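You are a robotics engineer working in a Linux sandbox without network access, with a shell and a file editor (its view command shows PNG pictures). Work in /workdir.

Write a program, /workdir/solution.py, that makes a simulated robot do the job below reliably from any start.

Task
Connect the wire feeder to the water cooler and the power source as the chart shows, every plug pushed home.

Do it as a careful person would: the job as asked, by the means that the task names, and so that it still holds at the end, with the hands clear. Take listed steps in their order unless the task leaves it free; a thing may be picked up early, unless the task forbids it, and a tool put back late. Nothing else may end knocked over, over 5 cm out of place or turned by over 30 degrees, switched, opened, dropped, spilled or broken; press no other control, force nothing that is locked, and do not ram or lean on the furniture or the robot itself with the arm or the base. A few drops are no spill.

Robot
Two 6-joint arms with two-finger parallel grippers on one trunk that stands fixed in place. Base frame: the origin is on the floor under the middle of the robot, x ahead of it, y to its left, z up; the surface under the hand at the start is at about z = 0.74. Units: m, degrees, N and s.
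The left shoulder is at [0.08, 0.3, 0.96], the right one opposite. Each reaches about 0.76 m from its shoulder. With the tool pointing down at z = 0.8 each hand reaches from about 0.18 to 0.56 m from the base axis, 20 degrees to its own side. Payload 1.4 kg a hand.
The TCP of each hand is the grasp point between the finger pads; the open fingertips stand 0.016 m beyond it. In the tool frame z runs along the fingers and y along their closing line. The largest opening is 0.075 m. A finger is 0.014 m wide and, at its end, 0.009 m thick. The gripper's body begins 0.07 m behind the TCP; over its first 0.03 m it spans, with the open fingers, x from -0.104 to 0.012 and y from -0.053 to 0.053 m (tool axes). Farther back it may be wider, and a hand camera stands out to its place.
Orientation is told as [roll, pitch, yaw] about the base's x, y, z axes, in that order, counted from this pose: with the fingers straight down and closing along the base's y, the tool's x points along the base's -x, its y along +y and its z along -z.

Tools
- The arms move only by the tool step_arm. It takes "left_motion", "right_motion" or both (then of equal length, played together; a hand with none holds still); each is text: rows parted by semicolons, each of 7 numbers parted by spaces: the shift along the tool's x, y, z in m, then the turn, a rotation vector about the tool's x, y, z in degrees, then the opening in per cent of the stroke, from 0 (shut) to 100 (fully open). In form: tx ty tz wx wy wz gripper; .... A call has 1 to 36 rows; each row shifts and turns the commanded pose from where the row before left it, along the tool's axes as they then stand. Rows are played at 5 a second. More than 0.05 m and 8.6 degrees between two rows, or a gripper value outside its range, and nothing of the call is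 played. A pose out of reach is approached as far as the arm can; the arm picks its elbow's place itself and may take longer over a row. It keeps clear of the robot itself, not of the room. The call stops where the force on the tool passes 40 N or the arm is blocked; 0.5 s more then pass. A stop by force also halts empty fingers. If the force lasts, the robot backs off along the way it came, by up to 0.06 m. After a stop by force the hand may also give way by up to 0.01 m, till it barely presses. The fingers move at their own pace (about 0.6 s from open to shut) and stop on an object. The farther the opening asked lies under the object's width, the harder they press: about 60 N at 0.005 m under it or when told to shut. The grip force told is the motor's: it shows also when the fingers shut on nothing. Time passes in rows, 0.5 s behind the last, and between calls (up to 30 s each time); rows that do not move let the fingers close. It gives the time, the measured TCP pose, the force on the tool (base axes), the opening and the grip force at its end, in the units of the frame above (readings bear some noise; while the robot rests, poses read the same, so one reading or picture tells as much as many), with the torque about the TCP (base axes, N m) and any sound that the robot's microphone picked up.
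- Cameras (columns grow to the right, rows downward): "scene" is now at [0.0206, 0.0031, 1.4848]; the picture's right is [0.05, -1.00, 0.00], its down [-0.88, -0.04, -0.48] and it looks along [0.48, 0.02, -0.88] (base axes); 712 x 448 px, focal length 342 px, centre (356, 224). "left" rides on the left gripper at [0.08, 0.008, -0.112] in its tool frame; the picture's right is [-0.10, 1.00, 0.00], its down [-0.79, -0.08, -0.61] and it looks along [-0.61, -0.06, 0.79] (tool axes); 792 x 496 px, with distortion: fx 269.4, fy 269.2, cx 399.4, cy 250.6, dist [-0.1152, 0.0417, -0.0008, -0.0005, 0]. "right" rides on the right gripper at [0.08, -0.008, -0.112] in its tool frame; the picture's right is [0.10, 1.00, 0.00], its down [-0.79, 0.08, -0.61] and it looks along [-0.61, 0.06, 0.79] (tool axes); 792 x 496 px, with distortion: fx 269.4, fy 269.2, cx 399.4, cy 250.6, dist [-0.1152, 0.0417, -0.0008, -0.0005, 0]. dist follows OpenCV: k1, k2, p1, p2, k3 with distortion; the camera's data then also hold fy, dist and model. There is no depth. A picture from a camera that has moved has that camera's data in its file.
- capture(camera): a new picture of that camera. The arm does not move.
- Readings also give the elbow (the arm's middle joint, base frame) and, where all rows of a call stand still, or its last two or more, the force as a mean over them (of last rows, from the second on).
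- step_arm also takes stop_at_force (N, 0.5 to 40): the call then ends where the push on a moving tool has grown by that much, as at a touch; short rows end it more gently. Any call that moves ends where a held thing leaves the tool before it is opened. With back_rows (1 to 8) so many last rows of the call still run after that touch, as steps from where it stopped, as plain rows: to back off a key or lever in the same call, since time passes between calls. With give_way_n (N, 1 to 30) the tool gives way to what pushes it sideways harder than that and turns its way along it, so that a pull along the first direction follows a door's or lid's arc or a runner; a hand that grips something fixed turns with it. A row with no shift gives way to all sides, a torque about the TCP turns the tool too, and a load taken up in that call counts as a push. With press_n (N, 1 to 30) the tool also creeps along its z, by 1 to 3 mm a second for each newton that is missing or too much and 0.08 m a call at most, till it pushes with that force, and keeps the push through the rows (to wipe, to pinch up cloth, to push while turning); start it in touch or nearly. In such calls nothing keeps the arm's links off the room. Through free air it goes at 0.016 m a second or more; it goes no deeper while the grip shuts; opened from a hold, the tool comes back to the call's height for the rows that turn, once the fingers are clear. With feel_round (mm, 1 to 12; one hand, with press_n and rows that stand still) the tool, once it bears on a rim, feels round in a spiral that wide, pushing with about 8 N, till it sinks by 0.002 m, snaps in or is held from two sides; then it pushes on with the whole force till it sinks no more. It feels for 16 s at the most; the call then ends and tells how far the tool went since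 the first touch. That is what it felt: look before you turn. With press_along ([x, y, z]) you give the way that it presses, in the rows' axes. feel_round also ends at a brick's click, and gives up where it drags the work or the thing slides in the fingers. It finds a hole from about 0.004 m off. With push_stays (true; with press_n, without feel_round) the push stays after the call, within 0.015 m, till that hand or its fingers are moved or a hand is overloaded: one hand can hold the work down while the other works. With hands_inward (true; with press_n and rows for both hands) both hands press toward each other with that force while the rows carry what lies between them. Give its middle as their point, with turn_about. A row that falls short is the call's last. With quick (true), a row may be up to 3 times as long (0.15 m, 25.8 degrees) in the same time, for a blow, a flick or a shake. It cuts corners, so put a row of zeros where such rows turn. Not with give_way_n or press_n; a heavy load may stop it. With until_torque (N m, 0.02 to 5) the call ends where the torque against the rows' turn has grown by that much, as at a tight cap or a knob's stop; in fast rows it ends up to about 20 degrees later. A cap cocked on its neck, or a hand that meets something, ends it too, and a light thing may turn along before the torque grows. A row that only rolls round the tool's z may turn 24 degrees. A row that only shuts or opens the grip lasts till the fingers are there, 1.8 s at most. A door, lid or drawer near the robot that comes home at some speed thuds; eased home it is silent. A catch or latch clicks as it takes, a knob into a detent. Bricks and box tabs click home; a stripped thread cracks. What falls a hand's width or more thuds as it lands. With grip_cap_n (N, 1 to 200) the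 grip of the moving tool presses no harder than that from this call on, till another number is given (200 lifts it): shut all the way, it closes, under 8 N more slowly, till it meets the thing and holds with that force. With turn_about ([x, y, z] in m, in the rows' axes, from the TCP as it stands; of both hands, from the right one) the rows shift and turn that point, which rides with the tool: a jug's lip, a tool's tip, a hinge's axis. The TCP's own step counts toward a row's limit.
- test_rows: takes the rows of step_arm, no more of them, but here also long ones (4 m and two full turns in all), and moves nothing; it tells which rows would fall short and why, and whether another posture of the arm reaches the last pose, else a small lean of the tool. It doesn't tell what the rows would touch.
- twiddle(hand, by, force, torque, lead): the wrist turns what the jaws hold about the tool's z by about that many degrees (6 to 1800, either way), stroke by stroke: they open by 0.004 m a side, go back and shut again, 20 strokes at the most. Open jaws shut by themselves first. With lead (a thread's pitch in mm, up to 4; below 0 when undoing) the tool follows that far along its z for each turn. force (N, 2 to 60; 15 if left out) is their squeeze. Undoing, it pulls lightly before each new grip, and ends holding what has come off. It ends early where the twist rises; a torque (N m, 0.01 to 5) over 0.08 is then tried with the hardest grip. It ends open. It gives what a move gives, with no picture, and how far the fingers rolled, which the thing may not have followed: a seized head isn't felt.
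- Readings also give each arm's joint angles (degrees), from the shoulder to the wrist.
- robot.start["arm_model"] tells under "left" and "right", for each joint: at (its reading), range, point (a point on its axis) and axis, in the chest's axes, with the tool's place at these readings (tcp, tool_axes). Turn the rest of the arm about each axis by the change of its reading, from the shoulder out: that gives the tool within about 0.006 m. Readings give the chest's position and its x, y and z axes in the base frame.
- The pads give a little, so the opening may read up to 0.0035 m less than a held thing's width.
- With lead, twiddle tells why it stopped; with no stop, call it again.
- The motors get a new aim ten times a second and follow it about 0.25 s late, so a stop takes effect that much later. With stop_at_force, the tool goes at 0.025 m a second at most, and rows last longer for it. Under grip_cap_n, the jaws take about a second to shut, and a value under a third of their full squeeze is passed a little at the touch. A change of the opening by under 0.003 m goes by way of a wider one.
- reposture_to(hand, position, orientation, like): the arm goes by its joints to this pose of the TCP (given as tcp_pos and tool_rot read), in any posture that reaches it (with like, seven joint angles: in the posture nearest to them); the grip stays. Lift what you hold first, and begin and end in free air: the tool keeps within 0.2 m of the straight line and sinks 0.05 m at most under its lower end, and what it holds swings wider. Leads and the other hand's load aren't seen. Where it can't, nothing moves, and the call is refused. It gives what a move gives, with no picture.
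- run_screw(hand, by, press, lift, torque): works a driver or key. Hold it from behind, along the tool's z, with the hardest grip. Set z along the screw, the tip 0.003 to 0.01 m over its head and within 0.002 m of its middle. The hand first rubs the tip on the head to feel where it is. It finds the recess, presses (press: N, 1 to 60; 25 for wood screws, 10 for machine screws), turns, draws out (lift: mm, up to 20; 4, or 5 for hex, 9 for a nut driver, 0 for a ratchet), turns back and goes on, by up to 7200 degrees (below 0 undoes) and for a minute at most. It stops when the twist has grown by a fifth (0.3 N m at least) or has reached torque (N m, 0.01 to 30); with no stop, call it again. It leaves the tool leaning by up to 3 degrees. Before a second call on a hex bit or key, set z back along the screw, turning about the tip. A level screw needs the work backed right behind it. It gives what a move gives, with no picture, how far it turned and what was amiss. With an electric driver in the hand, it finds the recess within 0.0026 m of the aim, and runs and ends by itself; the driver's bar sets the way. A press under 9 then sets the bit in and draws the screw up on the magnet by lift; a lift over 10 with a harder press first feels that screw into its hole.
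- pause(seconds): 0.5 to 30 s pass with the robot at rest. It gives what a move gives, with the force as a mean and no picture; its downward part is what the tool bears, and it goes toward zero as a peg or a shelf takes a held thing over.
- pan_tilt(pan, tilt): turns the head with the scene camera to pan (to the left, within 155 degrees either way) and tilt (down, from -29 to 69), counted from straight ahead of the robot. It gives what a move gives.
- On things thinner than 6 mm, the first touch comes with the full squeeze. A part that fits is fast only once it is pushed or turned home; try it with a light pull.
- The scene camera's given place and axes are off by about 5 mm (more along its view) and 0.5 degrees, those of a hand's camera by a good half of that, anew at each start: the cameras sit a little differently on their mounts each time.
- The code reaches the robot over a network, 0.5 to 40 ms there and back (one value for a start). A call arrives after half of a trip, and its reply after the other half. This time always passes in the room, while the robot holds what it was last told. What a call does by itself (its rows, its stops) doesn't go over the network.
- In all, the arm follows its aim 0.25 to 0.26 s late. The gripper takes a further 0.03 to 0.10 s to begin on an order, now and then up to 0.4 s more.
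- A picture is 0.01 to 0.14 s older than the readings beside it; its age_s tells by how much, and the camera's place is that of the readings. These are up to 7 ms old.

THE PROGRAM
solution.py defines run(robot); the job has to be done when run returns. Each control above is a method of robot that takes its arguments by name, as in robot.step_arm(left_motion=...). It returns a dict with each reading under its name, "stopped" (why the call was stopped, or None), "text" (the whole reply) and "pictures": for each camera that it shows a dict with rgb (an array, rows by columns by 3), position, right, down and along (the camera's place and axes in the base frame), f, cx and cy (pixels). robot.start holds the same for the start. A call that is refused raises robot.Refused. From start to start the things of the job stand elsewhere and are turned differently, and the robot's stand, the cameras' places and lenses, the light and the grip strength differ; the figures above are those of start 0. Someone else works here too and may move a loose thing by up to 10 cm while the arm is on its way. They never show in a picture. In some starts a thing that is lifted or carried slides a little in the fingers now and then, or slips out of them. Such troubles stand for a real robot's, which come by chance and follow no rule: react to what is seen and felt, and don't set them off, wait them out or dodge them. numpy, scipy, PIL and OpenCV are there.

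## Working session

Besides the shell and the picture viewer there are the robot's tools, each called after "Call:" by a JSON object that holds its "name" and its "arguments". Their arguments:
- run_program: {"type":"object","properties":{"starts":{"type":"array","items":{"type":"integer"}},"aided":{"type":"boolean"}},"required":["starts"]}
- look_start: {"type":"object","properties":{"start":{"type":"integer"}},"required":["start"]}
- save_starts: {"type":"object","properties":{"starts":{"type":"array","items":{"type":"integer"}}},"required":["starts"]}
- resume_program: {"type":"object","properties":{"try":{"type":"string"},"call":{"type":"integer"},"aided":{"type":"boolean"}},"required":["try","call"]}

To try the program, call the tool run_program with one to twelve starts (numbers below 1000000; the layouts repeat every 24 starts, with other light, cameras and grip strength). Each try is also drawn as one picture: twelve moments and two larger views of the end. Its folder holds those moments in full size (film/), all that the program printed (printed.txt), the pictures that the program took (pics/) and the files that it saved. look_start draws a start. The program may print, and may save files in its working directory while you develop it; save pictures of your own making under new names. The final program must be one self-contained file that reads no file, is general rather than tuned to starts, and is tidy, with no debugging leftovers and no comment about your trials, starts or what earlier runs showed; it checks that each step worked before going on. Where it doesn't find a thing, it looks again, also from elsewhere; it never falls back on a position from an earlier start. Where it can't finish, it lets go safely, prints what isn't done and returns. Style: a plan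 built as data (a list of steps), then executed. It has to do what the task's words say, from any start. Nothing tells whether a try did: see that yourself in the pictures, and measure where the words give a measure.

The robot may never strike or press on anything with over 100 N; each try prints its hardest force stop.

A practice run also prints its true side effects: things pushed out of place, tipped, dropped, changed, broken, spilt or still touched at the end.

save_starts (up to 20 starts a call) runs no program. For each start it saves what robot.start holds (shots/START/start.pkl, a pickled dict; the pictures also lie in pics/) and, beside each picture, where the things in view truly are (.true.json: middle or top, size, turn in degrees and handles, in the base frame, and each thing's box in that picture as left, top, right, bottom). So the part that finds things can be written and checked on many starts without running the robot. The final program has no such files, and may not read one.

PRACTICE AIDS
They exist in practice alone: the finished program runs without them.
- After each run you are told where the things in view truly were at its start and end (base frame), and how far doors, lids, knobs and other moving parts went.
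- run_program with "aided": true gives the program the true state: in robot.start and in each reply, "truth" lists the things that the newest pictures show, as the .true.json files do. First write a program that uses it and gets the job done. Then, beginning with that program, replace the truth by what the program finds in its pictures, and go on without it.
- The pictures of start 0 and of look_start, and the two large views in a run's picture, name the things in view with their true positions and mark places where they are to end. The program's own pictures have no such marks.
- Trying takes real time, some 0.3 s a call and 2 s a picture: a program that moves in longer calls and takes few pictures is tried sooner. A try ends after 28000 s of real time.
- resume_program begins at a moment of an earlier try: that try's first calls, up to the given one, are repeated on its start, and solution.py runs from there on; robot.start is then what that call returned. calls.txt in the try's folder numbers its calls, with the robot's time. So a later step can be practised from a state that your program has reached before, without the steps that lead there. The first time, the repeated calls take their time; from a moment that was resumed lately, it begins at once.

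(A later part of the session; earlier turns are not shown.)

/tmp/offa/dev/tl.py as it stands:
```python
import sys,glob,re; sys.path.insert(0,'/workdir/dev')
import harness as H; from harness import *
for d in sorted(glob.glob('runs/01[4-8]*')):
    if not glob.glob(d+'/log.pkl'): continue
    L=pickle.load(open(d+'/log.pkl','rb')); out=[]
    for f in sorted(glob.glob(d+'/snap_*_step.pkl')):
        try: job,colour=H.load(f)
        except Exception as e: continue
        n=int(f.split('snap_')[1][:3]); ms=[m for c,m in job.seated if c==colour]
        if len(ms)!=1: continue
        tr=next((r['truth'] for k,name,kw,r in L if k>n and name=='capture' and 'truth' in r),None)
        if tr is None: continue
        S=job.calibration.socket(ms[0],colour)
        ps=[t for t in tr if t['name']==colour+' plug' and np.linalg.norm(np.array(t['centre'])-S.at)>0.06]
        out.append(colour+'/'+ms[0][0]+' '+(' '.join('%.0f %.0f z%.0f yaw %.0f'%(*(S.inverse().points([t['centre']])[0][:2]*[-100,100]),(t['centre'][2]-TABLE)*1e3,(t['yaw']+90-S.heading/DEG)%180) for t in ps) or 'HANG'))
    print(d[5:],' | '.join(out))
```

```bash
cd /workdir; sed -n 1,290p src/p7*.py
```

```text
# ------------------------------------------------------------------------------ the job

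STILL = level(0, 0, 0, 0)
MOVES, SEARCHES, STROKES = 20, 2, 10
FLEX = 0.0003  # how far an arm bends, unknown to its readings, for each newton
PUSHES = ((7, 0.0006), (13, 0.0015), (20, 0.003), (26, 0.003), (31, 0.003), (35, 0.003))  # newtons, and the depth they must reach
PULLS = (4, 10, 16, 22)
INWARD = np.array([MM, 0, 0])
WIGGLE = 2 * DEG * np.array([(1, 0), (0, 1), (-1, 0), (0, -1), (0, 0)])


class Push:
    """Feels for a socket with a held plug, and pushes it home. Places are those of its tip in the socket's frame."""

    def __init__(self, job, side, mouth, plug):
        self.job, self.body, self.side, self.mouth, self.plug = job, job.body, side, mouth, plug
        self.frame = level(*mouth.at, mouth.heading)
        self.likeliest = MM * np.array([0, 0.5 + 0.7 * SIDES[side], 0.5])
        self.wind_up = np.zeros(3)
        self.lag = STILL

    @property
    def tip(self):
        return (self.frame.inverse() @ self.job.tool(self.side) @ self.plug).at

    @property
    def clicked(self):
        return "snap" in self.body.heard

    def tool_at(self, place, tilt=(0, 0)):
        return self.mouth.moved(self.frame.axes @ place).nudged([0, 0, 0, 0, *tilt]) @ self.plug.inverse()

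    def command(self, place, force=0, tilt=(0, 0)):
        """What keeps the soft wrist at a place while the tip bears on with a force."""
        q = backward(self.side, self.job.as_read(self.side, self.tool_at(place + self.wind_up, tilt)))
        tips = forward(self.side, q + 1e-5 * np.vstack([np.zeros(6), np.eye(6)])).points([self.plug.at])[:, 0]
        torque = (tips[1:] - tips[0]) / 1e-5 @ self.mouth.ahead * force
        return forward(self.side, q + torque / JOINT_STIFFNESS) @ self.lag

    def play(self, *commands):
        self.body.play({self.side: commands}, pace=0.2)

    def run_up(self, place):
        """Draws back and comes slowly up to a place, so that the joints' friction always acts the same way."""
        back = np.r_[place[0] - 0.005, self.tip[1:]]
        self.play(self.command(back), *(self.command(place - short * INWARD) for short in (8, 8, 6.5, 5, 3.5, 2, 1, 0)))
        self.wind_up += 0.7 * (place - self.tip)

    def find_rim(self):
        """Touches the socket beside its hole. Returns how deep that is."""
        beside = self.likeliest + [0, -0.007 * SIDES[self.side], 0.002]
        self.job.settle(self.side, self.tool_at(beside - 16 * INWARD))
        self.lag = self.body.read[self.side].inverse() @ self.body.aim[self.side]
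        self.run_up(beside - 8 * INWARD)
        for depth in range(-5, 10, 2):
            self.play(self.command(beside + (depth - 1) * INWARD), self.command(beside + depth * INWARD))
            if self.tip[0] < (depth - 2.3) * MM:
                break
        force = PUSHES[0][0]
        self.play(self.command(self.tip + INWARD, force / 2), self.command(self.tip + 2 * INWARD, force))
        return self.tip[0] - FLEX * force

    def drive(self, rim):
        """Pushes ever harder, as long as the plug seems to be in the hole, till it clicks. Returns how deep it has gone."""
        entry = self.tip
        depth = entry[0] - rim
        for force, least in PUSHES:
            last = -1
            while last + 0.001 < depth < 0.035 and not self.clicked:
                place = self.tip + 2 * INWARD + 0.25 * (entry - self.tip) * [0, 1, 1]
                rising = [self.command(place - INWARD, force - 3)] if last < 0 else []
                self.play(*rising, *(self.command(place, force, tilt) for tilt in (WIGGLE if force > 30 else WIGGLE[-1:])))
                last, depth = depth, self.tip[0] - FLEX * force - rim
            if depth < least:
                break
        return depth

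    def run(self):
        rim = self.find_rim()
        spots = MM * grid([0], np.arange(-8, 8.1, 0.5), np.arange(-8, 8.1, 0.5))
        chance = (1 + np.square((spots - self.likeliest) / 0.005).sum(1)) ** -2
        for _ in range(STROKES):
            aim = spots[np.argmax(chance)] + [rim, 0, 0.0007]
            self.run_up(aim - 3 * INWARD)
            self.play(*(self.command(aim + depth * INWARD) for depth in (-2, -1, 0, 1)))
            touch = self.tip
            depth = self.drive(rim)
            if self.clicked:
                return self.play(self.command(np.r_[rim + depth, touch[1:]]))
            if depth > PUSHES[-1][1]:
                for pull in PULLS:
                    if self.tip[0] > rim:
                        self.play(self.command(self.tip - 6 * INWARD, -pull))
                raise Setback("the plug did not click home")
            apart = np.square(spots - touch)[:, 1:].sum(1)
            chance *= 1 - 0.95 * np.exp(-apart / 0.002 ** 2)
            chance *= 1 - 0.5 * np.exp(-np.square(spots + [0, 0, 0.0007] - aim)[:, 1:].sum(1) / 0.001 ** 2)
            if depth > PUSHES[0][1]:
                chance *= 0.2 + np.exp(-apart / 0.003 ** 2)
        raise Setback("the plug did not find the socket")


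class Job:
    def __init__(self, robot):
        self.robot = robot
        self.body = Body(robot)
        mounts = {side: self.body.read[side].inverse() @ View(side, robot.start["pictures"][side]).read for side in SIDES}
        self.calibration = Calibration(self.body.read, mounts)
        self.drift = {side: STILL for side in SIDES}
        self.mounted = set()
        self.arms = []
        self.seated = []
        self.holds = {}
        self.tried = []
        self.misses = self.searches = 0
        self.way_out = {}

    # --- seeing

    def view(self, camera, picture=None):
        """A picture with its pose, its looks and the robot marked in it."""
        view = View(camera, picture or self.robot.capture(camera=camera)["pictures"][camera])
        if camera in SIDES and camera not in self.mounted and self.body.opening[camera] > STROKE - 0.002:
            if self.calibration.fit_mount(view, STROKE):
                self.mounted.add(camera)
        view.pose = self.calibration.camera(view)
        view.mark_trunk()
        for side in SIDES:
            if side == camera:
                view.mark_hand(self.calibration.mount[side], self.body.opening[side])
            else:
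                centres, radii = self.balls(side)
                view.mark_balls(centres, radii + 0.008)
        view.classify()
        return view

    def look(self, camera, picture=None, wide=False):
        """A picture that has also been used to correct the calibration."""
        view = self.view(camera, picture)
        if camera == "scene" and not self.holds:
            self.calibration.find_machines(view)
        view.anchored = self.calibration.update(view, view.robot, wide)
        if camera in SIDES and not view.anchored:
            view.anchored = self.calibration.update(view, view.robot, wide=True)
        if camera in SIDES:
            self.drift[camera] = view.pose @ self.calibration.camera(view).inverse()
        return view

    def bench(self, camera):
        return Bench(self.look(camera), self.calibration, self.seated)

    def lookout(self, side, wanted):
        """The pose with room for an arm that comes nearest to the wanted (back, left, heading, lean) at the feeder."""
        places = grid(np.arange(0.1, 0.25, 0.03), np.arange(-0.48, 0.49, 0.04), wanted[2] + np.arange(-40, 41, 20) * DEG,
                      np.array([10, 28, 47]) * DEG)
        back, left, heading, lean = places.T
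        spots = self.calibration.panel("feeder") @ level(-back, left, 0.11 - 0.06 * lean, heading)
        tools = Pose(spots.at, tool_axes(spots.heading, lean))
        gap = self.room(side).clearance_at(tools, STROKE)
        merit = np.minimum(gap, 0.035) - np.abs(places - wanted) @ [0.05, 0.02, 0.01, 0.01]
        best = np.argmax(np.where(gap > 0.02, merit, -1))
        return (tools[best], merit[best]) if gap[best] > 0.02 else (None, -1)

    def benches(self):
        """The bench as the head sees it, then as a hand sees it toward the left and toward the right."""
        yield self.bench("scene")
        for way in SIDES.values():
            lookouts = {side: self.lookout(side, (0.17, -0.05 * way, 90 * DEG * way, 28 * DEG)) for side in self.arms}
            side = max(lookouts, key=lambda side: lookouts[side][1])
            if lookouts[side][0] is not None:
                self.go({side: lookouts[side][0]})
                bench = self.bench(side)
                self.park(side)
                yield bench

    # --- moving

    def joints(self, side):
        return self.calibration.true_joints(side, self.body.read[side])

    def balls(self, side):
        return self.calibration.balls(side, self.joints(side), self.body.opening[side])

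    def tool(self, side):
        return self.drift[side] @ self.calibration.true_tool(side, self.body.read[side])

    def as_read(self, side, tool):
        return self.calibration.read_tool(side, self.drift[side].inverse() @ tool)

    def room(self, side, alone=False):
        far = other(side)
        if alone:
            return Room(side, self.calibration, self.seated)
        return Room(side, self.calibration, self.seated, self.balls(far), self.hanging(far).at if list(self.holds) == [far] else -UP)

    def room_beside(self, side, far_tool):
        """An arm's room when the other arm's tool is at a pose."""
        far = other(side)
        return Room(side, self.calibration, self.seated, self.calibration.balls(far, self.calibration.joints(far, far_tool), 0.03))

    def anchor(self, colour):
        """Where the cable leaves the lead's seated plug, if there is one."""
        return next((socket_outlet(self.calibration, *end) for end in self.seated if end[0] == colour), None)

    def outlet(self, side):
        return self.holds[side].outlet(self.tool(side) @ self.holds[side].in_hand)

    def hanging(self, side):
        """Poses along the lead that hangs from this hand, down to the tip of its other plug."""
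        return dangling(self.outlet(side), self.holds[side].hanging_length)

    @property
    def cable(self):
        """How much cable there is between the hands, or between one hand and the other plug."""
        return CABLE_LENGTH + sum(hold.cable - CABLE_LENGTH for hold in self.holds.values())

    def go(self, goals, pace=1.0):
        """Takes one arm or both by a clear way to tool poses."""
        goal = np.array([self.calibration.joints(side, tool) for side, tool in goals.items()])
        if overstretched(goal).any():
            raise Setback("a place is out of reach")
        movers = [Mover(self.room(side, alone=len(goals) == 2), max(self.body.opening[side], self.body.grip[side]),
                        self.holds[side].load if side in self.holds else np.zeros((0, 3))) for side in goals]
        ties = []
        for side in set(goals) & set(self.holds):
            ties = [self.anchor(self.holds[side].colour), *(self.outlet(far) for far in self.holds if far not in goals)]
        ties = [tie.points([(STIFF_END, 0, 0)])[0] for tie in ties if tie]
        route = Router(movers, ties, tether_length(self.cable)).route(np.array([self.joints(side) for side in goals]), goal)
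        self.drift.update({side: STILL for side in goals})
        self.body.move({side: forward(side, self.calibration.read_joints(side, route[:, i])) for i, side in enumerate(goals)},
                       pace=pace, rest=1)
        for side in goals:
            if np.linalg.norm(self.body.read[side].at - self.body.aim[side].at) > 0.03:
                raise Setback(f"the {side} arm fell short")

    def glide(self, side, *tools, pace=0.5, **options):
        self.body.move({side: [self.as_read(side, tool) for tool in tools]}, pace=pace, **options)

    def settle(self, side, tool, within=0.0007):
        """Glides to a pose, and makes up for what the soft joints leave short."""
        for _ in range(3):
            self.glide(side, tool, rest=1)
            if not within < np.linalg.norm(self.tool(side).at - tool.at) < 0.008:
                break

    def park(self, side):
        missing = PARKED - self.calibration.read_joints(side, self.joints(side))
        if np.abs(missing).max() > 6 * DEG:
            self.go({side: self.calibration.tool(side, self.joints(side) + missing)})

    # --- choosing what to take

    def open_machines(self, colour):
        return [machine for machine, _ in CHART[colour] if (colour, machine) not in self.seated]

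    def free_ends(self, bench, colour):
        """The sightings of a lead's ends that are in no socket."""
        lead, anchor = LEADS[colour], self.anchor(colour)
        ends = bench.ends(lead)
        if anchor:
            ends = [end for end in ends if 0.15 < np.linalg.norm((end.plug.at - anchor.at)[:2]) < CABLE_LENGTH + lead.length + 0.01]
            return (ends or sorted(bench.lost_ends(lead), key=lambda end: -np.linalg.norm(end.plug.at - anchor.at)))[:1]
        if len(ends) < 2:
            ends += [lost for lost in bench.lost_ends(lead) if all(np.linalg.norm(lost.plug.at - end.plug.at) > 0.2 for end in ends)]
        return ends[:2]

    def holds_in_view(self, bench, colour):
        anchor, holds = self.anchor(colour), []
        for end in self.free_ends(bench, colour):
            for side in self.arms:
                room, machine = self.room(side), self.open_machines(colour)[0] if anchor else machine_for(colour, side)
                holds += moving_holds(room, colour, machine, end, anchor)
                if anchor and end.match > 0 and side == own_side(colour, machine):
                    holds += ready_holds(room, colour, machine, end)
        return holds

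    def worth(self, hold):
        """A hold's merit, less something if it is like one that has been tried, if its plug is in doubt or if it is the other arm's end."""
        alike = sum((side, ready) == (hold.side, hold.ready) and np.linalg.norm(at - hold.spine.at) < 0.025 for side, ready, at in self.tried)
        inward = max(-SIDES[hold.side] * hold.spine.ahead @ self.calibration.panel("feeder").axes[:, 1], 0)
        return hold.merit - 0.008 * alike ** 2 - (alike > 2) - 0.04 * max(0.5 - hold.sighting.match, 0) - 0.008 * inward

    def choose_hold(self, colour):
        """The best hold on a lead that lies on the bench; or None. While no plug of it can be had, the hands look too."""
        best = None
        for bench in self.benches():
            holds = [hold for hold in self.holds_in_view(bench, colour) if self.worth(hold) > -0.3]
            best = max(filter(None, [best, *holds]), key=self.worth, default=None)
            if best and best.sighting.match > 0:
                break
```

```bash
cd /workdir; sed -n 290,560p src/p7*.py
```

```text
                break
        return best

    # --- handling leads

    def aim_again(self, hold):
        """The hold, corrected sideways by a look from close behind."""
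        bench, lead = self.bench(hold.side), hold.lead
        if hold.behind > lead.length:
            spine, match = bench.cable_near(lead, hold.spine)
        else:
            plug, match = bench.plug_near(lead, hold.sighting.plug)
            spine = plug @ hold.sighting.plug.inverse() @ hold.spine
        if match > PLUG_MATCH:
            spine = spine.moved((spine.inverse() @ hold.spine).at[0] * spine.ahead)
            if room_to_grasp(self.room(hold.side), hold.tools_at(spine), hold.radius) > -0.001:
                return replace(hold, spine=spine)
        if bench.shows("wood", hold.spine.points(grid(np.linspace(-0.015, 0.015, 7), [0], [0]))).mean() > 0:
            raise Setback("it is not where it was seen")
        return hold

    def touch_down(self, side, tool, above):
        """Lowers the tool to a pose, or till it bears on something. Returns how far it stays above the pose."""
        self.way_out[side] = above
        self.glide(side, tool.toward(above, 0.85), tool.toward(above, 0.55), rest=1)
        with suppress(Setback):
            self.glide(side, tool, pace=0.1, stop_at_force=15)
        return (self.tool(side).at - tool.at)[2]

    def close_on(self, hold, plug):
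        """Shuts the fingers on a lead whose plug is at this pose, and notes how it then lies between them."""
        self.body.set_grip(hold.side, 0)
        width = self.body.opening[hold.side]
        if not -0.0045 < width - 2 * hold.radius < 0.002:
            raise Setback("the fingers did not close on it alone")
        plug = self.tool(hold.side).inverse() @ plug
        plug = Pose(plug.at * [1, 0, 1], spin(1, np.arctan2(plug.ahead[0], plug.ahead[2]) - np.pi / 2))
        self.holds[hold.side], self.misses = replace(hold, plug=plug, width=width), 0

    def pick_up(self, colour):
        hold = self.choose_hold(colour)
        if not hold:
            self.searches += 1
            raise Setback(f"the {colour} lead is not in view and in reach")
        side = hold.side
        self.tried.append((side, hold.ready, hold.spine.at))
        self.body.grip[side] = open_for(hold.radius)
        self.go({side: hold.tools_at(hold.spine)[1]})
        hold = self.aim_again(hold)
        too_high = self.touch_down(side, *hold.tools_at(hold.spine))
        self.close_on(replace(hold, ready=hold.ready and too_high < 0.0075), hold.spine @ level(hold.behind, 0, 0, 0))
        self.back_away()

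    def put_down(self, hold):
        room, taker = self.room(hold.side), self.room(own_side(hold.colour, hold.machine), alone=True)
        tool, above = hold.tools_at(*place_to_lay(room, self.bench("scene"), hold, taker, self.anchor(hold.colour)))
        hanging = self.outlet(hold.side).at[2] > TABLE + hold.cable
        for pose in [*(lowering_poses(room, hold, self.outlet(hold.side), above) if hanging else ()), above]:
            self.go({hold.side: pose}, pace=0.5)
        self.touch_down(hold.side, tool.toward(above, 0.04), above)
        del self.holds[hold.side]

    def hoist(self, hold):
        """Lifts a lead by its held end till it hangs free. What lies on it slides off."""
        room, spot = self.room(hold.side), hanging_spot(self.room(other(hold.side), alone=True), hold.lead)
        for tool in filter(None, (leaving_pose(room, hold, self.outlet(hold.side), spot), hoisting_pose(room, hold, spot))):
            self.go({hold.side: tool}, pace=0.5)

    def spread(self):
        """Brings both hands to where the lead sags between them, high over the bench."""
        middle = self.calibration.front @ level(-0.18, -self.calibration.front.at[1], 0.36, 0)
        self.go({side: spread_pose(self.room(side, alone=True), hold, middle, self.cable) for side, hold in self.holds.items()})

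    def let_go(self, hold):
        """Of two held ends, lets this one hang from the other."""
        side, keeper = hold.side, self.holds[other(hold.side)]
        self.spread()
        high = hoisting_pose(self.room(keeper.side, alone=True), keeper, hanging_spot(self.room(side, alone=True), hold.lead))
        low = releasing_pose(self.room_beside(side, high), hold, keeper.outlet(high @ keeper.in_hand), self.cable, self.joints(side))
        self.go({keeper.side: high, side: low})
        del self.holds[side]
        self.body.set_grip(side, STROKE)
        self.glide(side, low.moved(0.07 * (low @ hold.in_hand).axes[:, 2]))

    def watch_hanging(self, side, lead, plug):
        """Finds a hanging plug, and waits till it has stopped swinging."""
        last = np.zeros(2)
        for _ in range(8):
            sight = Sight(self.view(side))
            seen, _, match = fit_hanging([sight], lead, plug, 0.07)
            if match < PLUG_MATCH:
                raise Setback("the plug does not hang where it should")
            pixel = sight.view.project(seen.at - lead.length / 2 * seen.ahead)[0]
            if np.linalg.norm(pixel - last) < 2.5:
                break
            last = pixel
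            self.body.wait(1.5)
        return seen

    def take_hanging(self, far):
        """Takes the plug that hangs from the other hand's hold, ready for its socket, after a look at it from three sides."""
        side, lead = other(far.side), far.lead
        self.body.grip[side] = STROKE
        plug, sights = facing(self.room(side), lead, self.hanging(far.side)[-1]), []
        self.go({side: taking_poses(lead, plug)[0]})
        plug = facing(self.room(side), lead, self.watch_hanging(side, lead, plug))
        self.way_out[side], *lookouts, _ = taking_poses(lead, plug)
        for tool in lookouts:
            self.glide(side, tool, pace=0.7, rest=1)
            sights.append(Sight(self.look(side)))
        plug, cable, match = fit_hanging(sights, lead, plug, 0.025)
        if match < PLUG_MATCH:
            raise Setback("the plug does not hang still")
        self.settle(side, taking_poses(lead, clear_of_cable(lead, plug, cable))[-1])
        self.close_on(replace(far, side=side, machine=machine_for(far.colour, side), behind=lead.hold_at, radius=lead.radius,
                              flip=0, lean=lead.lean, roll=0, cable=CABLE_LENGTH, ready=True), plug)
        rise = Sight(self.view(side)).rise_of(lead, self.tool(side) @ self.holds[side].plug)
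        if abs(rise) > 0.006:
            del self.holds[side]
            raise Setback("the plug does not lie right between the fingers")
        del self.way_out[side]

    def plug_in(self, hold):
        """Takes a held plug to its socket, with the other end following if that is held too, and pushes it home."""
        side, partner = hold.side, self.holds.get(other(hold.side))

        def mouth_now():
            return plugging_pose(self.room(side, alone=True), hold.lead, self.calibration.socket(hold.machine, hold.colour), hold.plug)[0]

        mouth = mouth_now()
        goals = {side: mouth.moved(0.008 * UP - 0.028 * mouth.ahead) @ hold.plug.inverse()}
        hold.ready = False
        if partner:
            goals[partner.side] = following_pose(self.room_beside(partner.side, goals[side]), partner,
                                                 socket_outlet(self.calibration, hold.colour, hold.machine))
            self.spread()
        self.go(goals)
        if abs(self.body.opening[side] - hold.width) > 0.002:
            raise Setback("the plug has slid in the fingers")
        self.look(side)
        mouth = mouth_now()
        self.way_out[side] = mouth.moved(-0.03 * mouth.ahead) @ hold.plug.inverse()
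        Push(self, side, mouth, hold.plug).run()
        self.seated.append((hold.colour, hold.machine))
        del self.holds[side]
        self.way_out[side] = self.tool(side).moved(0.035 * mouth.axes[:, 2] - 0.02 * mouth.ahead)

    def back_away(self):
        while self.way_out:
            self.glide(*self.way_out.popitem())

    def check_holds(self):
        """Notes what has slid in the fingers or out of them."""
        for side, hold in list(self.holds.items()):
            width = self.body.opening[side]
            if width < 0.004:
                print(f"The {hold.colour} lead has slipped out of the {side} hand.")
                del self.holds[side]
            elif abs(width - hold.width) > 0.002:
                hold.ready = False

    def free_hands(self):
        """Opens, backs away and parks each hand that has nothing to hold, in spite of setbacks."""
        for _ in range(3):
            try:
                self.check_holds()
                free = [side for side in SIDES if side not in self.holds]
                for side in free:
                    if self.body.grip[side] == 0:
                        self.body.set_grip(side, min(STROKE, self.body.opening[side] + 0.015))
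                self.back_away()
                for side in free:
                    self.park(side)
                return
            except Setback as setback:
                print(f"Freeing the hands: {setback}")

    def attempt(self, action, *details):
        try:
            action(*details)
        except (Setback, ValueError) as setback:
            print(f"Setback: {setback}")
        self.free_hands()

    def next_move(self, colour):
        """Does the next thing toward seating a lead. Both plugs are taken ready first, so that neither end falls off the bench."""
        holds = sorted(self.holds.values(), key=lambda hold: (hold.ready, hold.machine != "feeder"))
        if not holds:
            self.pick_up(colour)
        elif len(holds) == len(self.open_machines(colour)) and holds[0].ready:
            self.plug_in(holds[0])
        elif len(holds) == 2:
            self.let_go(holds[0])
            self.take_hanging(holds[1])
        elif self.anchor(colour) or self.misses > 4:
            self.put_down(holds[0])
        else:
            self.misses += 1 if holds[0].sighting.match > 0 else 5
            self.hoist(holds[0])
            self.take_hanging(holds[0])

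    def lay_all_down(self):
        for side in 2 * list(self.holds):
            if side in self.holds:
                self.attempt(self.let_go if len(self.holds) == 2 else self.put_down, self.holds[side])
        self.holds.clear()
        self.free_hands()

    def look_close(self, side):
        tool, _ = self.lookout(side, (0.1, 0.12 * SIDES[side], 0, 47 * DEG))
        if tool:
            self.go({side: tool})
            if self.look(side, wide=True).anchored and side not in self.arms:
                self.arms.append(side)

    # --- the steps

    def get_bearings(self):
        """Finds the machines, and the errors of the cameras and of the arms."""
        pictures = self.robot.start["pictures"]
        self.look("scene", pictures["scene"])
        self.arms = [side for side in SIDES if self.look(side, pictures[side], wide=True).anchored]
        self.free_hands()
        self.look("scene")
        for side in SIDES:
            self.attempt(self.look_close, side)

    def lay_out(self, colour):
        """Lays one end of a lead out to the side, where it stays in reach when the other leads hang over the bench."""
        self.tried = []
        for _ in range(0 if self.anchor(colour) else 3):
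            if not self.holds:
                self.attempt(self.pick_up, colour)
        self.lay_all_down()

    def connect(self, colour):
        """Brings this lead's plugs into their sockets, unless they sit there."""
        self.tried, self.searches = [], 0
        for _ in range(MOVES):
            if self.searches < SEARCHES and self.open_machines(colour):
                self.attempt(self.next_move, colour)
        self.lay_all_down()

    def report(self):
        for colour, ends in CHART.items():
            for machine in self.open_machines(colour):
                print(f"Not done: the {colour} lead is not in {dict(ends)[machine]} of the {machine}.")


def make_plan():
    """The leads go in from right to left, and lower sockets before the ones over them. A second round makes good what is missing."""
    right, left = [("connect", colour) for colour in ("black", "green", "grey")], [("connect", "blue"), ("connect", "red")]
    return [("get_bearings",), *right, ("lay_out", "red"), *left, *right, *left, ("report",)]


def run(robot):
    job = Job(robot)
    for action, *details in make_plan():
        getattr(job, action)(*details)
```

```bash
cd /workdir; nproc; free -g | head -2; cat dev/stub.py; cat dev/harness.py; ls dev | tr '\n' ' '; ls tries 2>/dev/null | tail -8; ls
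```

```text
2
               total        used        free      shared  buff/cache   available
Mem:               3           0           3           0           0           3
import sys; sys.path.insert(0,'/workdir/dev')
import harness
def run(robot): harness.run(robot,1,3000)
"""dev harness: logs calls, snapshots the job; solution.py sets options and calls run"""
import sys,pickle,time,copy,functools,traceback,io,builtins
sys.path.insert(0,'/workdir/dev')
import sol; from sol import *
np.set_printoptions(precision=4,suppress=True,linewidth=200)
class Proxy:
    def __init__(s,robot,n=0):
        s.r=robot; s.start=robot.start; s.Refused=robot.Refused; s.n=n; s.log=[]; s.last=robot.start; s.truth=robot.start.get('truth')
    def __getattr__(s,name):
        if name.startswith('__'): raise AttributeError(name)
        def call(**kw):
            r=getattr(s.r,name)(**kw); s.n+=1
            if 'time_s' in r: s.last=r
            if 'truth' in r and name=='capture': s.truth=r['truth']
            s.log.append((s.n,name,kw,{k:v for k,v in r.items() if k!='pictures'}))
            for l in r['text'].split('\n'):
                if l and not l.startswith(('left_','right_','time_s','chest','head','truth','left joints','right joints','picture','stops so')) and name!='capture': say('   |',l[:120])
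            return r
        return call
P=None; LOG=[None]; FAIL=[]
def say(*a):
    if LOG[0] is None: LOG[0]=open('log.txt','w')
    print(f'[{P.n} {P.last["time_s"]:.0f}s]',*a,file=LOG[0],flush=True)
def told(*a): say('!!',*a); FAIL.append(a)
class Pk(pickle.Pickler):
    def persistent_id(s,o):
        if o is P: return 'robot'
        if isinstance(o,(Bench,View)): return 'none'
class Un(pickle.Unpickler):
    def persistent_load(s,i): return P if i=='robot' else None
def snap(job,tag,extra=None):
    with open(f'snap_{P.n:03d}_{tag}.pkl','wb') as f: Pk(f).dump((job,extra))
def load(f): return Un(open(f,'rb')).load()
def wrap(cls,name,before=None,after=None):
    f=getattr(cls,name)
    def g(self,*a,**k):
        if before: before(self,*a,**k)
        r=f(self,*a,**k)
        if after: after(self,r,*a,**k)
        return r
    setattr(cls,name,g)
def tplug(colour,near):
    c=[t for t in (P.truth or []) if t['name']==colour+' plug' and 'centre' in t]
    return min(c,key=lambda t:np.linalg.norm(np.array(t['centre'])-near)) if c else None
def cmp(colour,plug):
    c=plug.at-plug.ahead*LEADS[colour].length/2; t=tplug(colour,c)
    return '' if t is None else "T(%.0f %.1f %.1f)"%tuple((np.array(t['centre'])-c)@plug.axes*1e3)+f" tilt {t['tilt']}"
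def fr(p):
    q=JOB[0].calibration.panel('feeder').inverse()@p; return f'{-q.at[0]*100:.0f}/{q.at[1]*100:+.0f}@{q.heading/DEG:.0f}'
def hs(h): return f"{h.side[0].upper()}{'!' if h.ready else '~'}{h.machine[0] if h.machine else '*'+h.colour} {fr(h.spine)} s{h.behind*1e3:.0f}{' flip' if h.flip else ''} l{h.lean/DEG:.0f} r{h.roll/DEG:.0f} m{h.merit*1e3:.0f} match {h.sighting.match:.2f}"
def ts(side,tool):
    j=JOB[0]; p=tool@j.holds[side].in_hand; return f'{side[0].upper()} {fr(p)} h{(p.at[2]-TABLE)*100:.0f}'+(f' dip{-np.arcsin(np.clip(p.ahead[2],-1,1))/DEG:.0f}' if abs(p.ahead[2])>0.1 else '')+(f' r{np.arctan2(p.axes[2,1],p.axes[2,2])/DEG:.0f}' if abs(p.axes[2,1])>0.1 else '')
VERB=[0]
def hooks():
    sol.print=told
    wrap(Job,'choose_hold',after=lambda j,h,*a:h or say('nohold')); wrap(Job,'choose_hold',after=lambda j,h,*a:h and say('hold',hs(h),cmp(h.colour,h.sighting.plug)))
    wrap(Job,'aim_again',after=lambda j,h,h0:(AIM.__setitem__(0,h),say('aimed' if h is not h0 else 'BLIND',np.round((h0.spine.inverse()@h.spine).at[:2]*1e3,1),f'{(h.spine.heading-h0.spine.heading)/DEG:.1f}',cmp(h.colour,h.spine@level(h.behind,0,0,0)) if h.ready else '')))
    def grip(b,r,side,o):
        if o==0 and not AIM[0]: say('shut',b.opening[side])
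        if o==0 and AIM[0]:
            j=JOB[0]; h=AIM[0]; t=h.tools_at(h.spine)[0]; e=t.inverse()@j.tool(side); say('shut',b.opening[side],'F',b.force[side],'tool err',np.round((j.tool(side).at-t.at)@h.spine.axes*1e3,1),np.round(turn_vector(e.axes)/DEG,1))
    wrap(Body,'set_grip',after=grip)
    def lk(j,v,cam,*a,**k):
        if cam!='scene':
            d=j.drift[cam]; t=j.calibration.true_tool(cam,j.body.read[cam])
            if VERB[0]>1 or not v.anchored: say('look',cam,v.anchored,'drift',np.round(((d@t).at-t.at)*1e3,1),np.round(turn_vector(d.axes)/DEG,2),np.round(j.calibration.state[Calibration.SLOTS[cam]][:6]/DEG,1))
        elif not v.anchored: say('look scene',v.anchored)
        snap(j,'look',(cam,v.pose))
    wrap(Job,'look',after=lk)
    def ph(p):
        j=p.job; side,mouth,held=p.side,p.mouth,p.plug; h=j.holds[side]; snap(j,'push',(side,h.lead,mouth,held)); PUSH[:]=[side,mouth,held]; say('push',side[0].upper()+h.machine[0],'roll',round(np.arcsin(mouth.axes[2,1])/DEG),'held',np.round((nominal_plug(h.lead).inverse()@held).at*1e3,1),cmp(h.colour,j.tool(side)@held))
    def done(*a):
        if TIPS: say('   tips',''.join(TIPS))
        PUSH.clear(); TIPS.clear()
    wrap(Push,'run',before=ph,after=done); wrap(Push,'find_rim',after=lambda p,r:TIPS.append(' rim %.1f'%(r*1e3))); wrap(Push,'drive',before=lambda p,r:TIPS.append(' [%.1f %.1f %.1f:'%((p.tip[0]-r)*1e3,*p.tip[1:]*1e3)),after=lambda p,d,r:TIPS.append(' =%.1f]'%(d*1e3)))
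    def pl(b,r,paths,*a,**k):
        if PUSH and TIPS and TIPS[-1][-1] in ':)':
            side=PUSH[0]; TIPS.append('(%.1f %.1f %.1f %.0fN)'%(*((JOB[0].tool(side)@PUSH[2]).at-PUSH[1].at)@spin(2,PUSH[1].heading)*1e3,-b.force[side]@PUSH[1].ahead))
    wrap(Body,'play',after=pl)
    wrap(Job,'free_hands',before=done)
    def go(j,goals,**k):
        if set(goals)&set(j.holds): say('carry',' '.join(ts(s,t) for s,t in goals.items()))
    wrap(Job,'go',before=go)
    wrap(Job,'put_down',before=lambda j,h:say('down',h.side[0].upper()))
    wrap(Job,'hoist',before=lambda j,h:say('hoist',h.side[0].upper()))
    wrap(Job,'let_go',before=lambda j,h:say('letgo',h.side[0].upper()))
    wrap(Job,'take_hanging',before=lambda j,h:(AIM.__setitem__(0,None),say('take',other(h.side)[0].upper())),after=lambda j,r,h:say('taken',j.body.opening[other(h.side)],np.round((nominal_plug(h.lead).inverse()@j.holds[other(h.side)].plug).at*1e3,1)))
    wrap(Job,'view',after=lambda j,v,*a,**k:(setattr(v,'n',P.n),setattr(v,'raw',v.pose)))
    wrap(Sight,'rise_of',after=lambda s,r,lead,plug:(say('rise %.1f'%(r*1e3)),pickle.dump((lead,plug,s.view.pose,s.view.camera,JOB[0].calibration.mount,JOB[0].body.opening,r),open(f'rise_{P.n:03d}.pkl','wb'))))
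    ofit=sol.fit_hanging
    def fh(sights,lead,guess,doubt):
        plug,cab,m=ofit(sights,lead,guess,doubt); colour=[c for c in LEADS if LEADS[c] is lead][0]; d=guess.inverse()@plug; mid=level(-lead.length/2,0,0,0)
        say('fit',len(sights),'m%.2f'%m,'moved',np.round((mid.inverse()@d@mid).at*1e3,1),np.round(turn_vector(d.axes)[1:]/DEG,1),'tilt %.1f'%(np.arccos(-plug.ahead[2])/DEG),'b%.1f'%(-(plug.inverse()@cab).ahead[2]/DEG),''.join(str(getattr(s.view,'anchored',''))[:1] for s in sights),cmp(colour,plug))
        pickle.dump((colour,guess,plug,sights[-1].view.pose,sights[-1].view.camera,JOB[0].calibration.mount,JOB[0].tool(sights[-1].view.camera),[(s.view.n,s.view.pose,s.view.raw,getattr(s.view,'anchored',None)) for s in sights]),open(f'fit_{P.n:03d}.pkl','wb')); return plug,cab,m
    sol.fit_hanging=fh
    wrap(Job,'get_bearings',after=lambda j,r:say('arms',j.arms,'mounted',j.mounted))
    def cn(j,colour):
        if sum(c==colour for c,_ in j.seated)<2: say('==',colour,f'real {time.time()-T0:.0f}')
    def ch(j,colour):
        snap(j,'step',colour)
        if time.time()-T0>LIMIT[0]: raise TimeoutError
    wrap(Job,'next_move',before=ch)
    def att(j,action,*a):
        def g(*a):
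            try: action(*a)
            except ValueError: traceback.print_exc(file=LOG[0]); raise
        return oatt(j,g,*a)
    oatt=Job.attempt; Job.attempt=att
    wrap(Job,'connect',before=cn); wrap(Job,'lay_out',before=cn)
    wrap(Job,'__init__',after=lambda j,*a:JOB.__setitem__(0,j))
AIM=[None]
JOB=[None];TIPS=[];PUSH=[];T0=time.time();LIMIT=[1e9]
def start(robot,resume=None,verbose=0):
    global P
    VERB[0]=verbose; hooks()
    P=Proxy(robot,int(resume.split('snap_')[1].split('_')[0]) if resume else 0)
    if resume: JOB[0],extra=load(resume); return JOB[0],extra
    return None,None
def judge(job):
    P.capture(camera='scene'); out=[]
    for colour,lead in LEADS.items():
        for m,_ in CHART[colour]:
            s=job.calibration.socket(m,colour); c=s.at+s.ahead*(lead.pin-lead.length/2); t=tplug(colour,c)
            e=None if t is None else (np.array(t['centre'])-c)@s.axes*1e3
            ok=e is not None and np.abs(e).max()<5; say('end',colour,m,(colour,m) in job.seated,None if e is None else e.round(1))
            if not ok or (colour,m) not in job.seated: out.append(colour+'/'+m[0])
    return out
def run(robot,verbose=1,limit=1200):
    LIMIT[0]=limit; start(robot,None,verbose)
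    try: sol.run(P)
    except TimeoutError: print('TIMEOUT')
    except Exception: traceback.print_exc(file=LOG[0]); print(traceback.format_exc()[-400:])
    finally:
        miss=judge(JOB[0]) if P.truth else '?'; print('seated',len(JOB[0].seated),'missing',miss,'setbacks',len(FAIL),f'real {time.time()-T0:.0f} cpu {time.process_time():.0f}'); finish()
def finish(): pickle.dump(P.log,open('log.pkl','wb'))
__pycache__ a.txt a1.py a2.py a3.py a4.py b.txt ba0.pkl ba0.py build.py c.txt c1.py c2.py c2h.txt c2s.txt c3.py c4.py cam.py cases.pkl chart.png cov.py d.txt d1.py dbg.py e1.py e10.py e1_013.pkl e2.pkl e2.py e3.py e3_014_start1.pkl e3_014_start2.pkl e3_014_start3.pkl e3_014_start4.pkl e4.py e5.py e6.py e7.py e8.py e9.py ed.py edge.py en.py f.sh f0.py f1.py f2.py f3.py f4.py fixes1.pkl fv.py fw.py g.png g1.png g2.png ga.pkl ga.py grid.py grid0.png grid1.png grid2.png grid3.png gs.py h1.py h2.py harness.py hk.py hv.py ih.py ih2.py jl.py kin.py last.py lay.py mc.py mean_left.png mean_right.png mont.py mount.pkl mp.py off.py path.py pl.py pu.py pv.py r1.py reach.py rid.py rl.py rv.py sm.py sol.py st.py stub.py sw.py t1.py t2.py t3.py t4.py t5.py tl.py tr.py trk.py tw.py views.pkl w1.py w2.py x1.py x2.py x2v.py x3.py x4.py x5.py xl.py zoom.py dev
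old
pics
runs
shots
solution.py
src
start0
```

```bash
cd /workdir; cat dev/gs.py dev/ga.py dev/rv.py dev/sm.py dev/tl.py
```

```text
"""saved hanging fits, rebuilt"""
from fv import *
import re
PC={}
def case(run,n):
    P=PC.setdefault(run,None) or PC.__setitem__(run,pics(run)) or PC[run]
    colour,guess,plug,pose,cam,mount,tool,views=pickle.load(open(f'/workdir/runs/{run}/fit_{n:03d}.pkl','rb')); V=[]
    for k,pose,raw,_ in views:
        v=view(P[k][0],cam); v.pose=pose; v.mark_trunk(); v.mark_hand(mount[cam],STROKE); v.classify(); V.append(v)
    tr=[t for t in P[n][1][3].get('truth',[]) if t['name']==colour+' plug']
    c=min((np.array(t['centre']) for t in tr),key=lambda c:c[2]) if tr else None
    return colour,guess,plug,V,c
def cases(pat,colour=None):
    out=[]
    for f in sorted(glob.glob(f'/workdir/runs/{pat}/fit_*.pkl')):
        d=pickle.load(open(f,'rb'))
        if colour in(None,d[0]): out.append((f.split('/')[-2],int(f[-7:-4]),len(d[-1])))
    return out
if __name__=='__main__':
    T=[]
    for a in sys.argv[2:]:
        s,n=a.split(':'); colour,guess,plug,V,c=case(f'{sys.argv[1]}_start{s}',int(n)); v=V[-1]
        u,w=np.rint(v.project(c)[0]).astype(int); w=max(w,110); sl=np.s_[w-110:w+60,u-60:u+60]
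        im=v.rgb[...,::-1].astype(np.uint8).copy(); m=np.dstack([v.looks['dark'],v.looks['light'],v.looks['wood']*0.5])*255
        im2=im.copy(); draw(im2,v,LEADS[colour],plug,(255,0,255))
        T.append(cv2.resize(np.vstack([im[sl],m.astype(np.uint8)[sl],im2[sl]]),None,fx=1.8,fy=1.8))
    cv2.imwrite('g.png',np.hstack(T))
"""hanging 3-view fits: errors against truth for evidence variants"""
from gs import *
import multiprocessing as mp
def aloft(v,mode):
    s=Sight(v); L=dict(v.looks)
    if mode:
        vague=1-np.max([L[k] for k in('wood','red','green','blue','brass')],0); disc=cv2.getStructuringElement(cv2.MORPH_ELLIPSE,(11,11))
        for k in('red','green','blue'): L[k]=np.maximum(L[k],(0.7 if mode==1 else 1)*np.minimum(vague+L[k],cv2.dilate(L[k],disc)))
        L['light']=L['neutral']; L['dark']=np.maximum(L['dark'],0.7*L['neutral'])
        s.evidence={k:np.where(v.robot>0,np.float32(0),x-0.5) for k,x in L.items()}
    return s
def one(a):
    run,n,_=a; colour,guess,plug,V,c=case(run,n); lead=LEADS[colour]; out=[]
    for mode in (0,1,2):
        p,cab,m=fit_hanging([aloft(v,mode) for v in V],lead,guess,0.025); out.append(np.r_[(c-p.at+p.ahead*lead.length/2)@p.axes*1e3,m,np.arccos(-p.ahead[2])/DEG])
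    return run,n,colour,V[0].camera,np.array(out)
if __name__=='__main__':
    C=[c for c in cases('030*') if c[2]==3]; g=[c for c in cases('030*','grey') if c[2]==3]; C=[c for c in C if c not in g]+g[::3]
    R=mp.Pool(2).map(one,C); pickle.dump(R,open('ga.pkl','wb')); np.set_printoptions(precision=1,suppress=True,linewidth=200)
    for grp in (('black',),('grey',),('green','red','blue')):
        for cam in SIDES:
            A=np.array([r[4] for r in R if r[2] in grp and r[3]==cam])
            if len(A): print(grp[0],cam,len(A),*[f'| mean {A[:,k,:3].mean(0)} sd {A[:,k,:3].std(0)} m {A[:,k,3].min():.2f}/{np.median(A[:,k,3]):.2f}' for k in range(3)])
from pv import *
T=[]
for a in sys.argv[2:]:
    s,n=a.split(':'); run=f'{sys.argv[1]}_start{s}'; n=int(n); P=pics(run)
    side=case(run,n)[1]
    for f in sorted(glob.glob(f'/workdir/runs/{run}/rise_*.pkl')):
        d=pickle.load(open(f,'rb'))
        if int(f[-7:-4])<n and d[3]==side: k,D=int(f[-7:-4]),d
    lead,plug,pose,cam,mount,op,r=D; v=view(P[k][0],cam); v.pose=pose; o=np.array([345,170])
    im=cv2.resize(v.rgb[170:280,345:445,::-1].clip(0,255).astype(np.uint8),None,fx=4,fy=4,interpolation=cv2.INTER_CUBIC); im=(255*(im/255)**0.7).astype(np.uint8)
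    circles(im,v,lead,plug,(255,0,255),4,o); cv2.putText(im,f"{a} {cam[0]} ^{r*1e3:.1f}",(5,22),0,0.7,(0,255,255),2); T.append(im)
while len(T)%4: T.append(0*T[0])
cv2.imwrite('/workdir/dev/g.png',np.vstack([np.hstack(T[i:i+4]) for i in range(0,len(T),4)]))
"""compact log: sm.py run [from_call [to_call]] [-c carries] [-f fits] [-t tips]"""
import sys,re,glob
C,F,T=('-'+k in sys.argv for k in 'cft'); A=[a for a in sys.argv if a[0]!='-']
for d in sorted(glob.glob('/workdir/runs/'+A[1])):
    lo=int(A[2]) if len(A)>2 else 0; hi=int(A[3]) if len(A)>3 else 1e9
    print('#####',d.split('/')[-1],end=''); last=None
    for l in open(d+'/log.txt'):
        m=re.match(r'\[(\d+) (\d+)s\] (.*)',l)
        if not m:
            if 'sol.py' in l or 'Error' in l: print('\n',l.rstrip()[-60:],end='')
            continue
        n,t,s=int(m[1]),m[2],re.sub(' +',' ',m[3].strip()); w=s.split()
        if not lo<=n<=hi: continue
        if s.startswith('=='): print(f'\n{w[1]} {t}s:',end='')
        elif s.startswith('hold'): print(f' [{n}]',re.sub(r' match| l4[678]| s(53|50|62)\b| r0| l0','',s[5:].split(' T(')[0]),end='')
        elif s.startswith('BLIND'): print(' blind',end='')
        elif s.startswith('nohold'): print(f' [{n}] NOHOLD',end='')
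        elif w[0] in('hoist','letgo','down'): print(f' {w[0]}',end='')
        elif w[0]=='rise': print(f' ^{w[1]}',end='')
        elif w[0]=='take': print(f' take{w[1]}{n}',end='')
        elif w[0]=='fit':
            if w[1]=='1': print('.',end='')
            else: print(' ('+w[2]+(' '+s.split('tilt ',1)[1] if F else '')+')',end='')
        elif s.startswith('carry') and C: print(' >'+s[6:],end='')
        elif s.startswith('shut') and 'tool' in s:
            z=float(re.search(r'tool err \[([^\]]*)\]',s)[1].split()[2])
            if z>3.5: print(f' high{z:.0f}',end='')
        elif s.startswith('!!'):
            x=s.split(': ',1)[-1].replace('the force on the tool passed its limit at','').replace('a move was stopped in','')[:48].split('(the')[0]
            print(' !!"' if x==last else f' !!{n} {x};',end=''); last=x
        elif s.startswith('push'): print(f' push{w[1]}{n}'+(f' roll{w[3]}' if w[3]!='0' else '')+(' '+s[s.find('T('):] if F and 'T(' in s else ''),end='')
        elif s.startswith('tips'): print(f' x{s.count("[")}'+(' '+s[5:] if T else ''),end='')
        elif s.startswith('| heard'): print(' '+s[9:].upper().replace('SNAP','ok'),end='')
        elif s.startswith('| stopped') and ('touch' in s or 'grown' in s or 'push' in s): print(' touch',end='')
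        elif 'out of reach' in s: print(' SHORT',end='')
    print()
"""tl.py run from to [colour]: log lines plus true places of a lead at each capture"""
import sys,pickle,re,numpy as np
run,a,b=sys.argv[1],int(sys.argv[2]),int(sys.argv[3]); col=sys.argv[4] if len(sys.argv)>4 else None; J='-j' in sys.argv
L={}
for l in open(f'/workdir/runs/{run}/log.txt'):
    m=re.match(r'\[(\d+) ',l)
    if m: L.setdefault(int(m[1]),[]).append(re.sub(' +',' ',l.rstrip())[:170])
for n,name,kw,r in pickle.load(open(f'/workdir/runs/{run}/log.pkl','rb')):
    if not a<=n<=b: continue
    if name=='capture' and col:
        for t in r.get('truth',[]):
            if t['name'].startswith(col) and not J: print('   ',n,t['name'][len(col)+1:],t['centre'],t.get('corners',''),t.get('tilt',''))
    if name=='step_arm' and J:
        for s in('left','right'):
            if s+'_motion' in kw: print('   ',n,s[0],kw[s+'_motion'].count(';')+1,np.round(r[s+'_tcp_pos'],3),np.round(r[s+'_joint angles']).astype(int),np.round(r[s+'_contact_force']),r[s+'_opening'])
    for l in L.get(n,[]): print(l)
```

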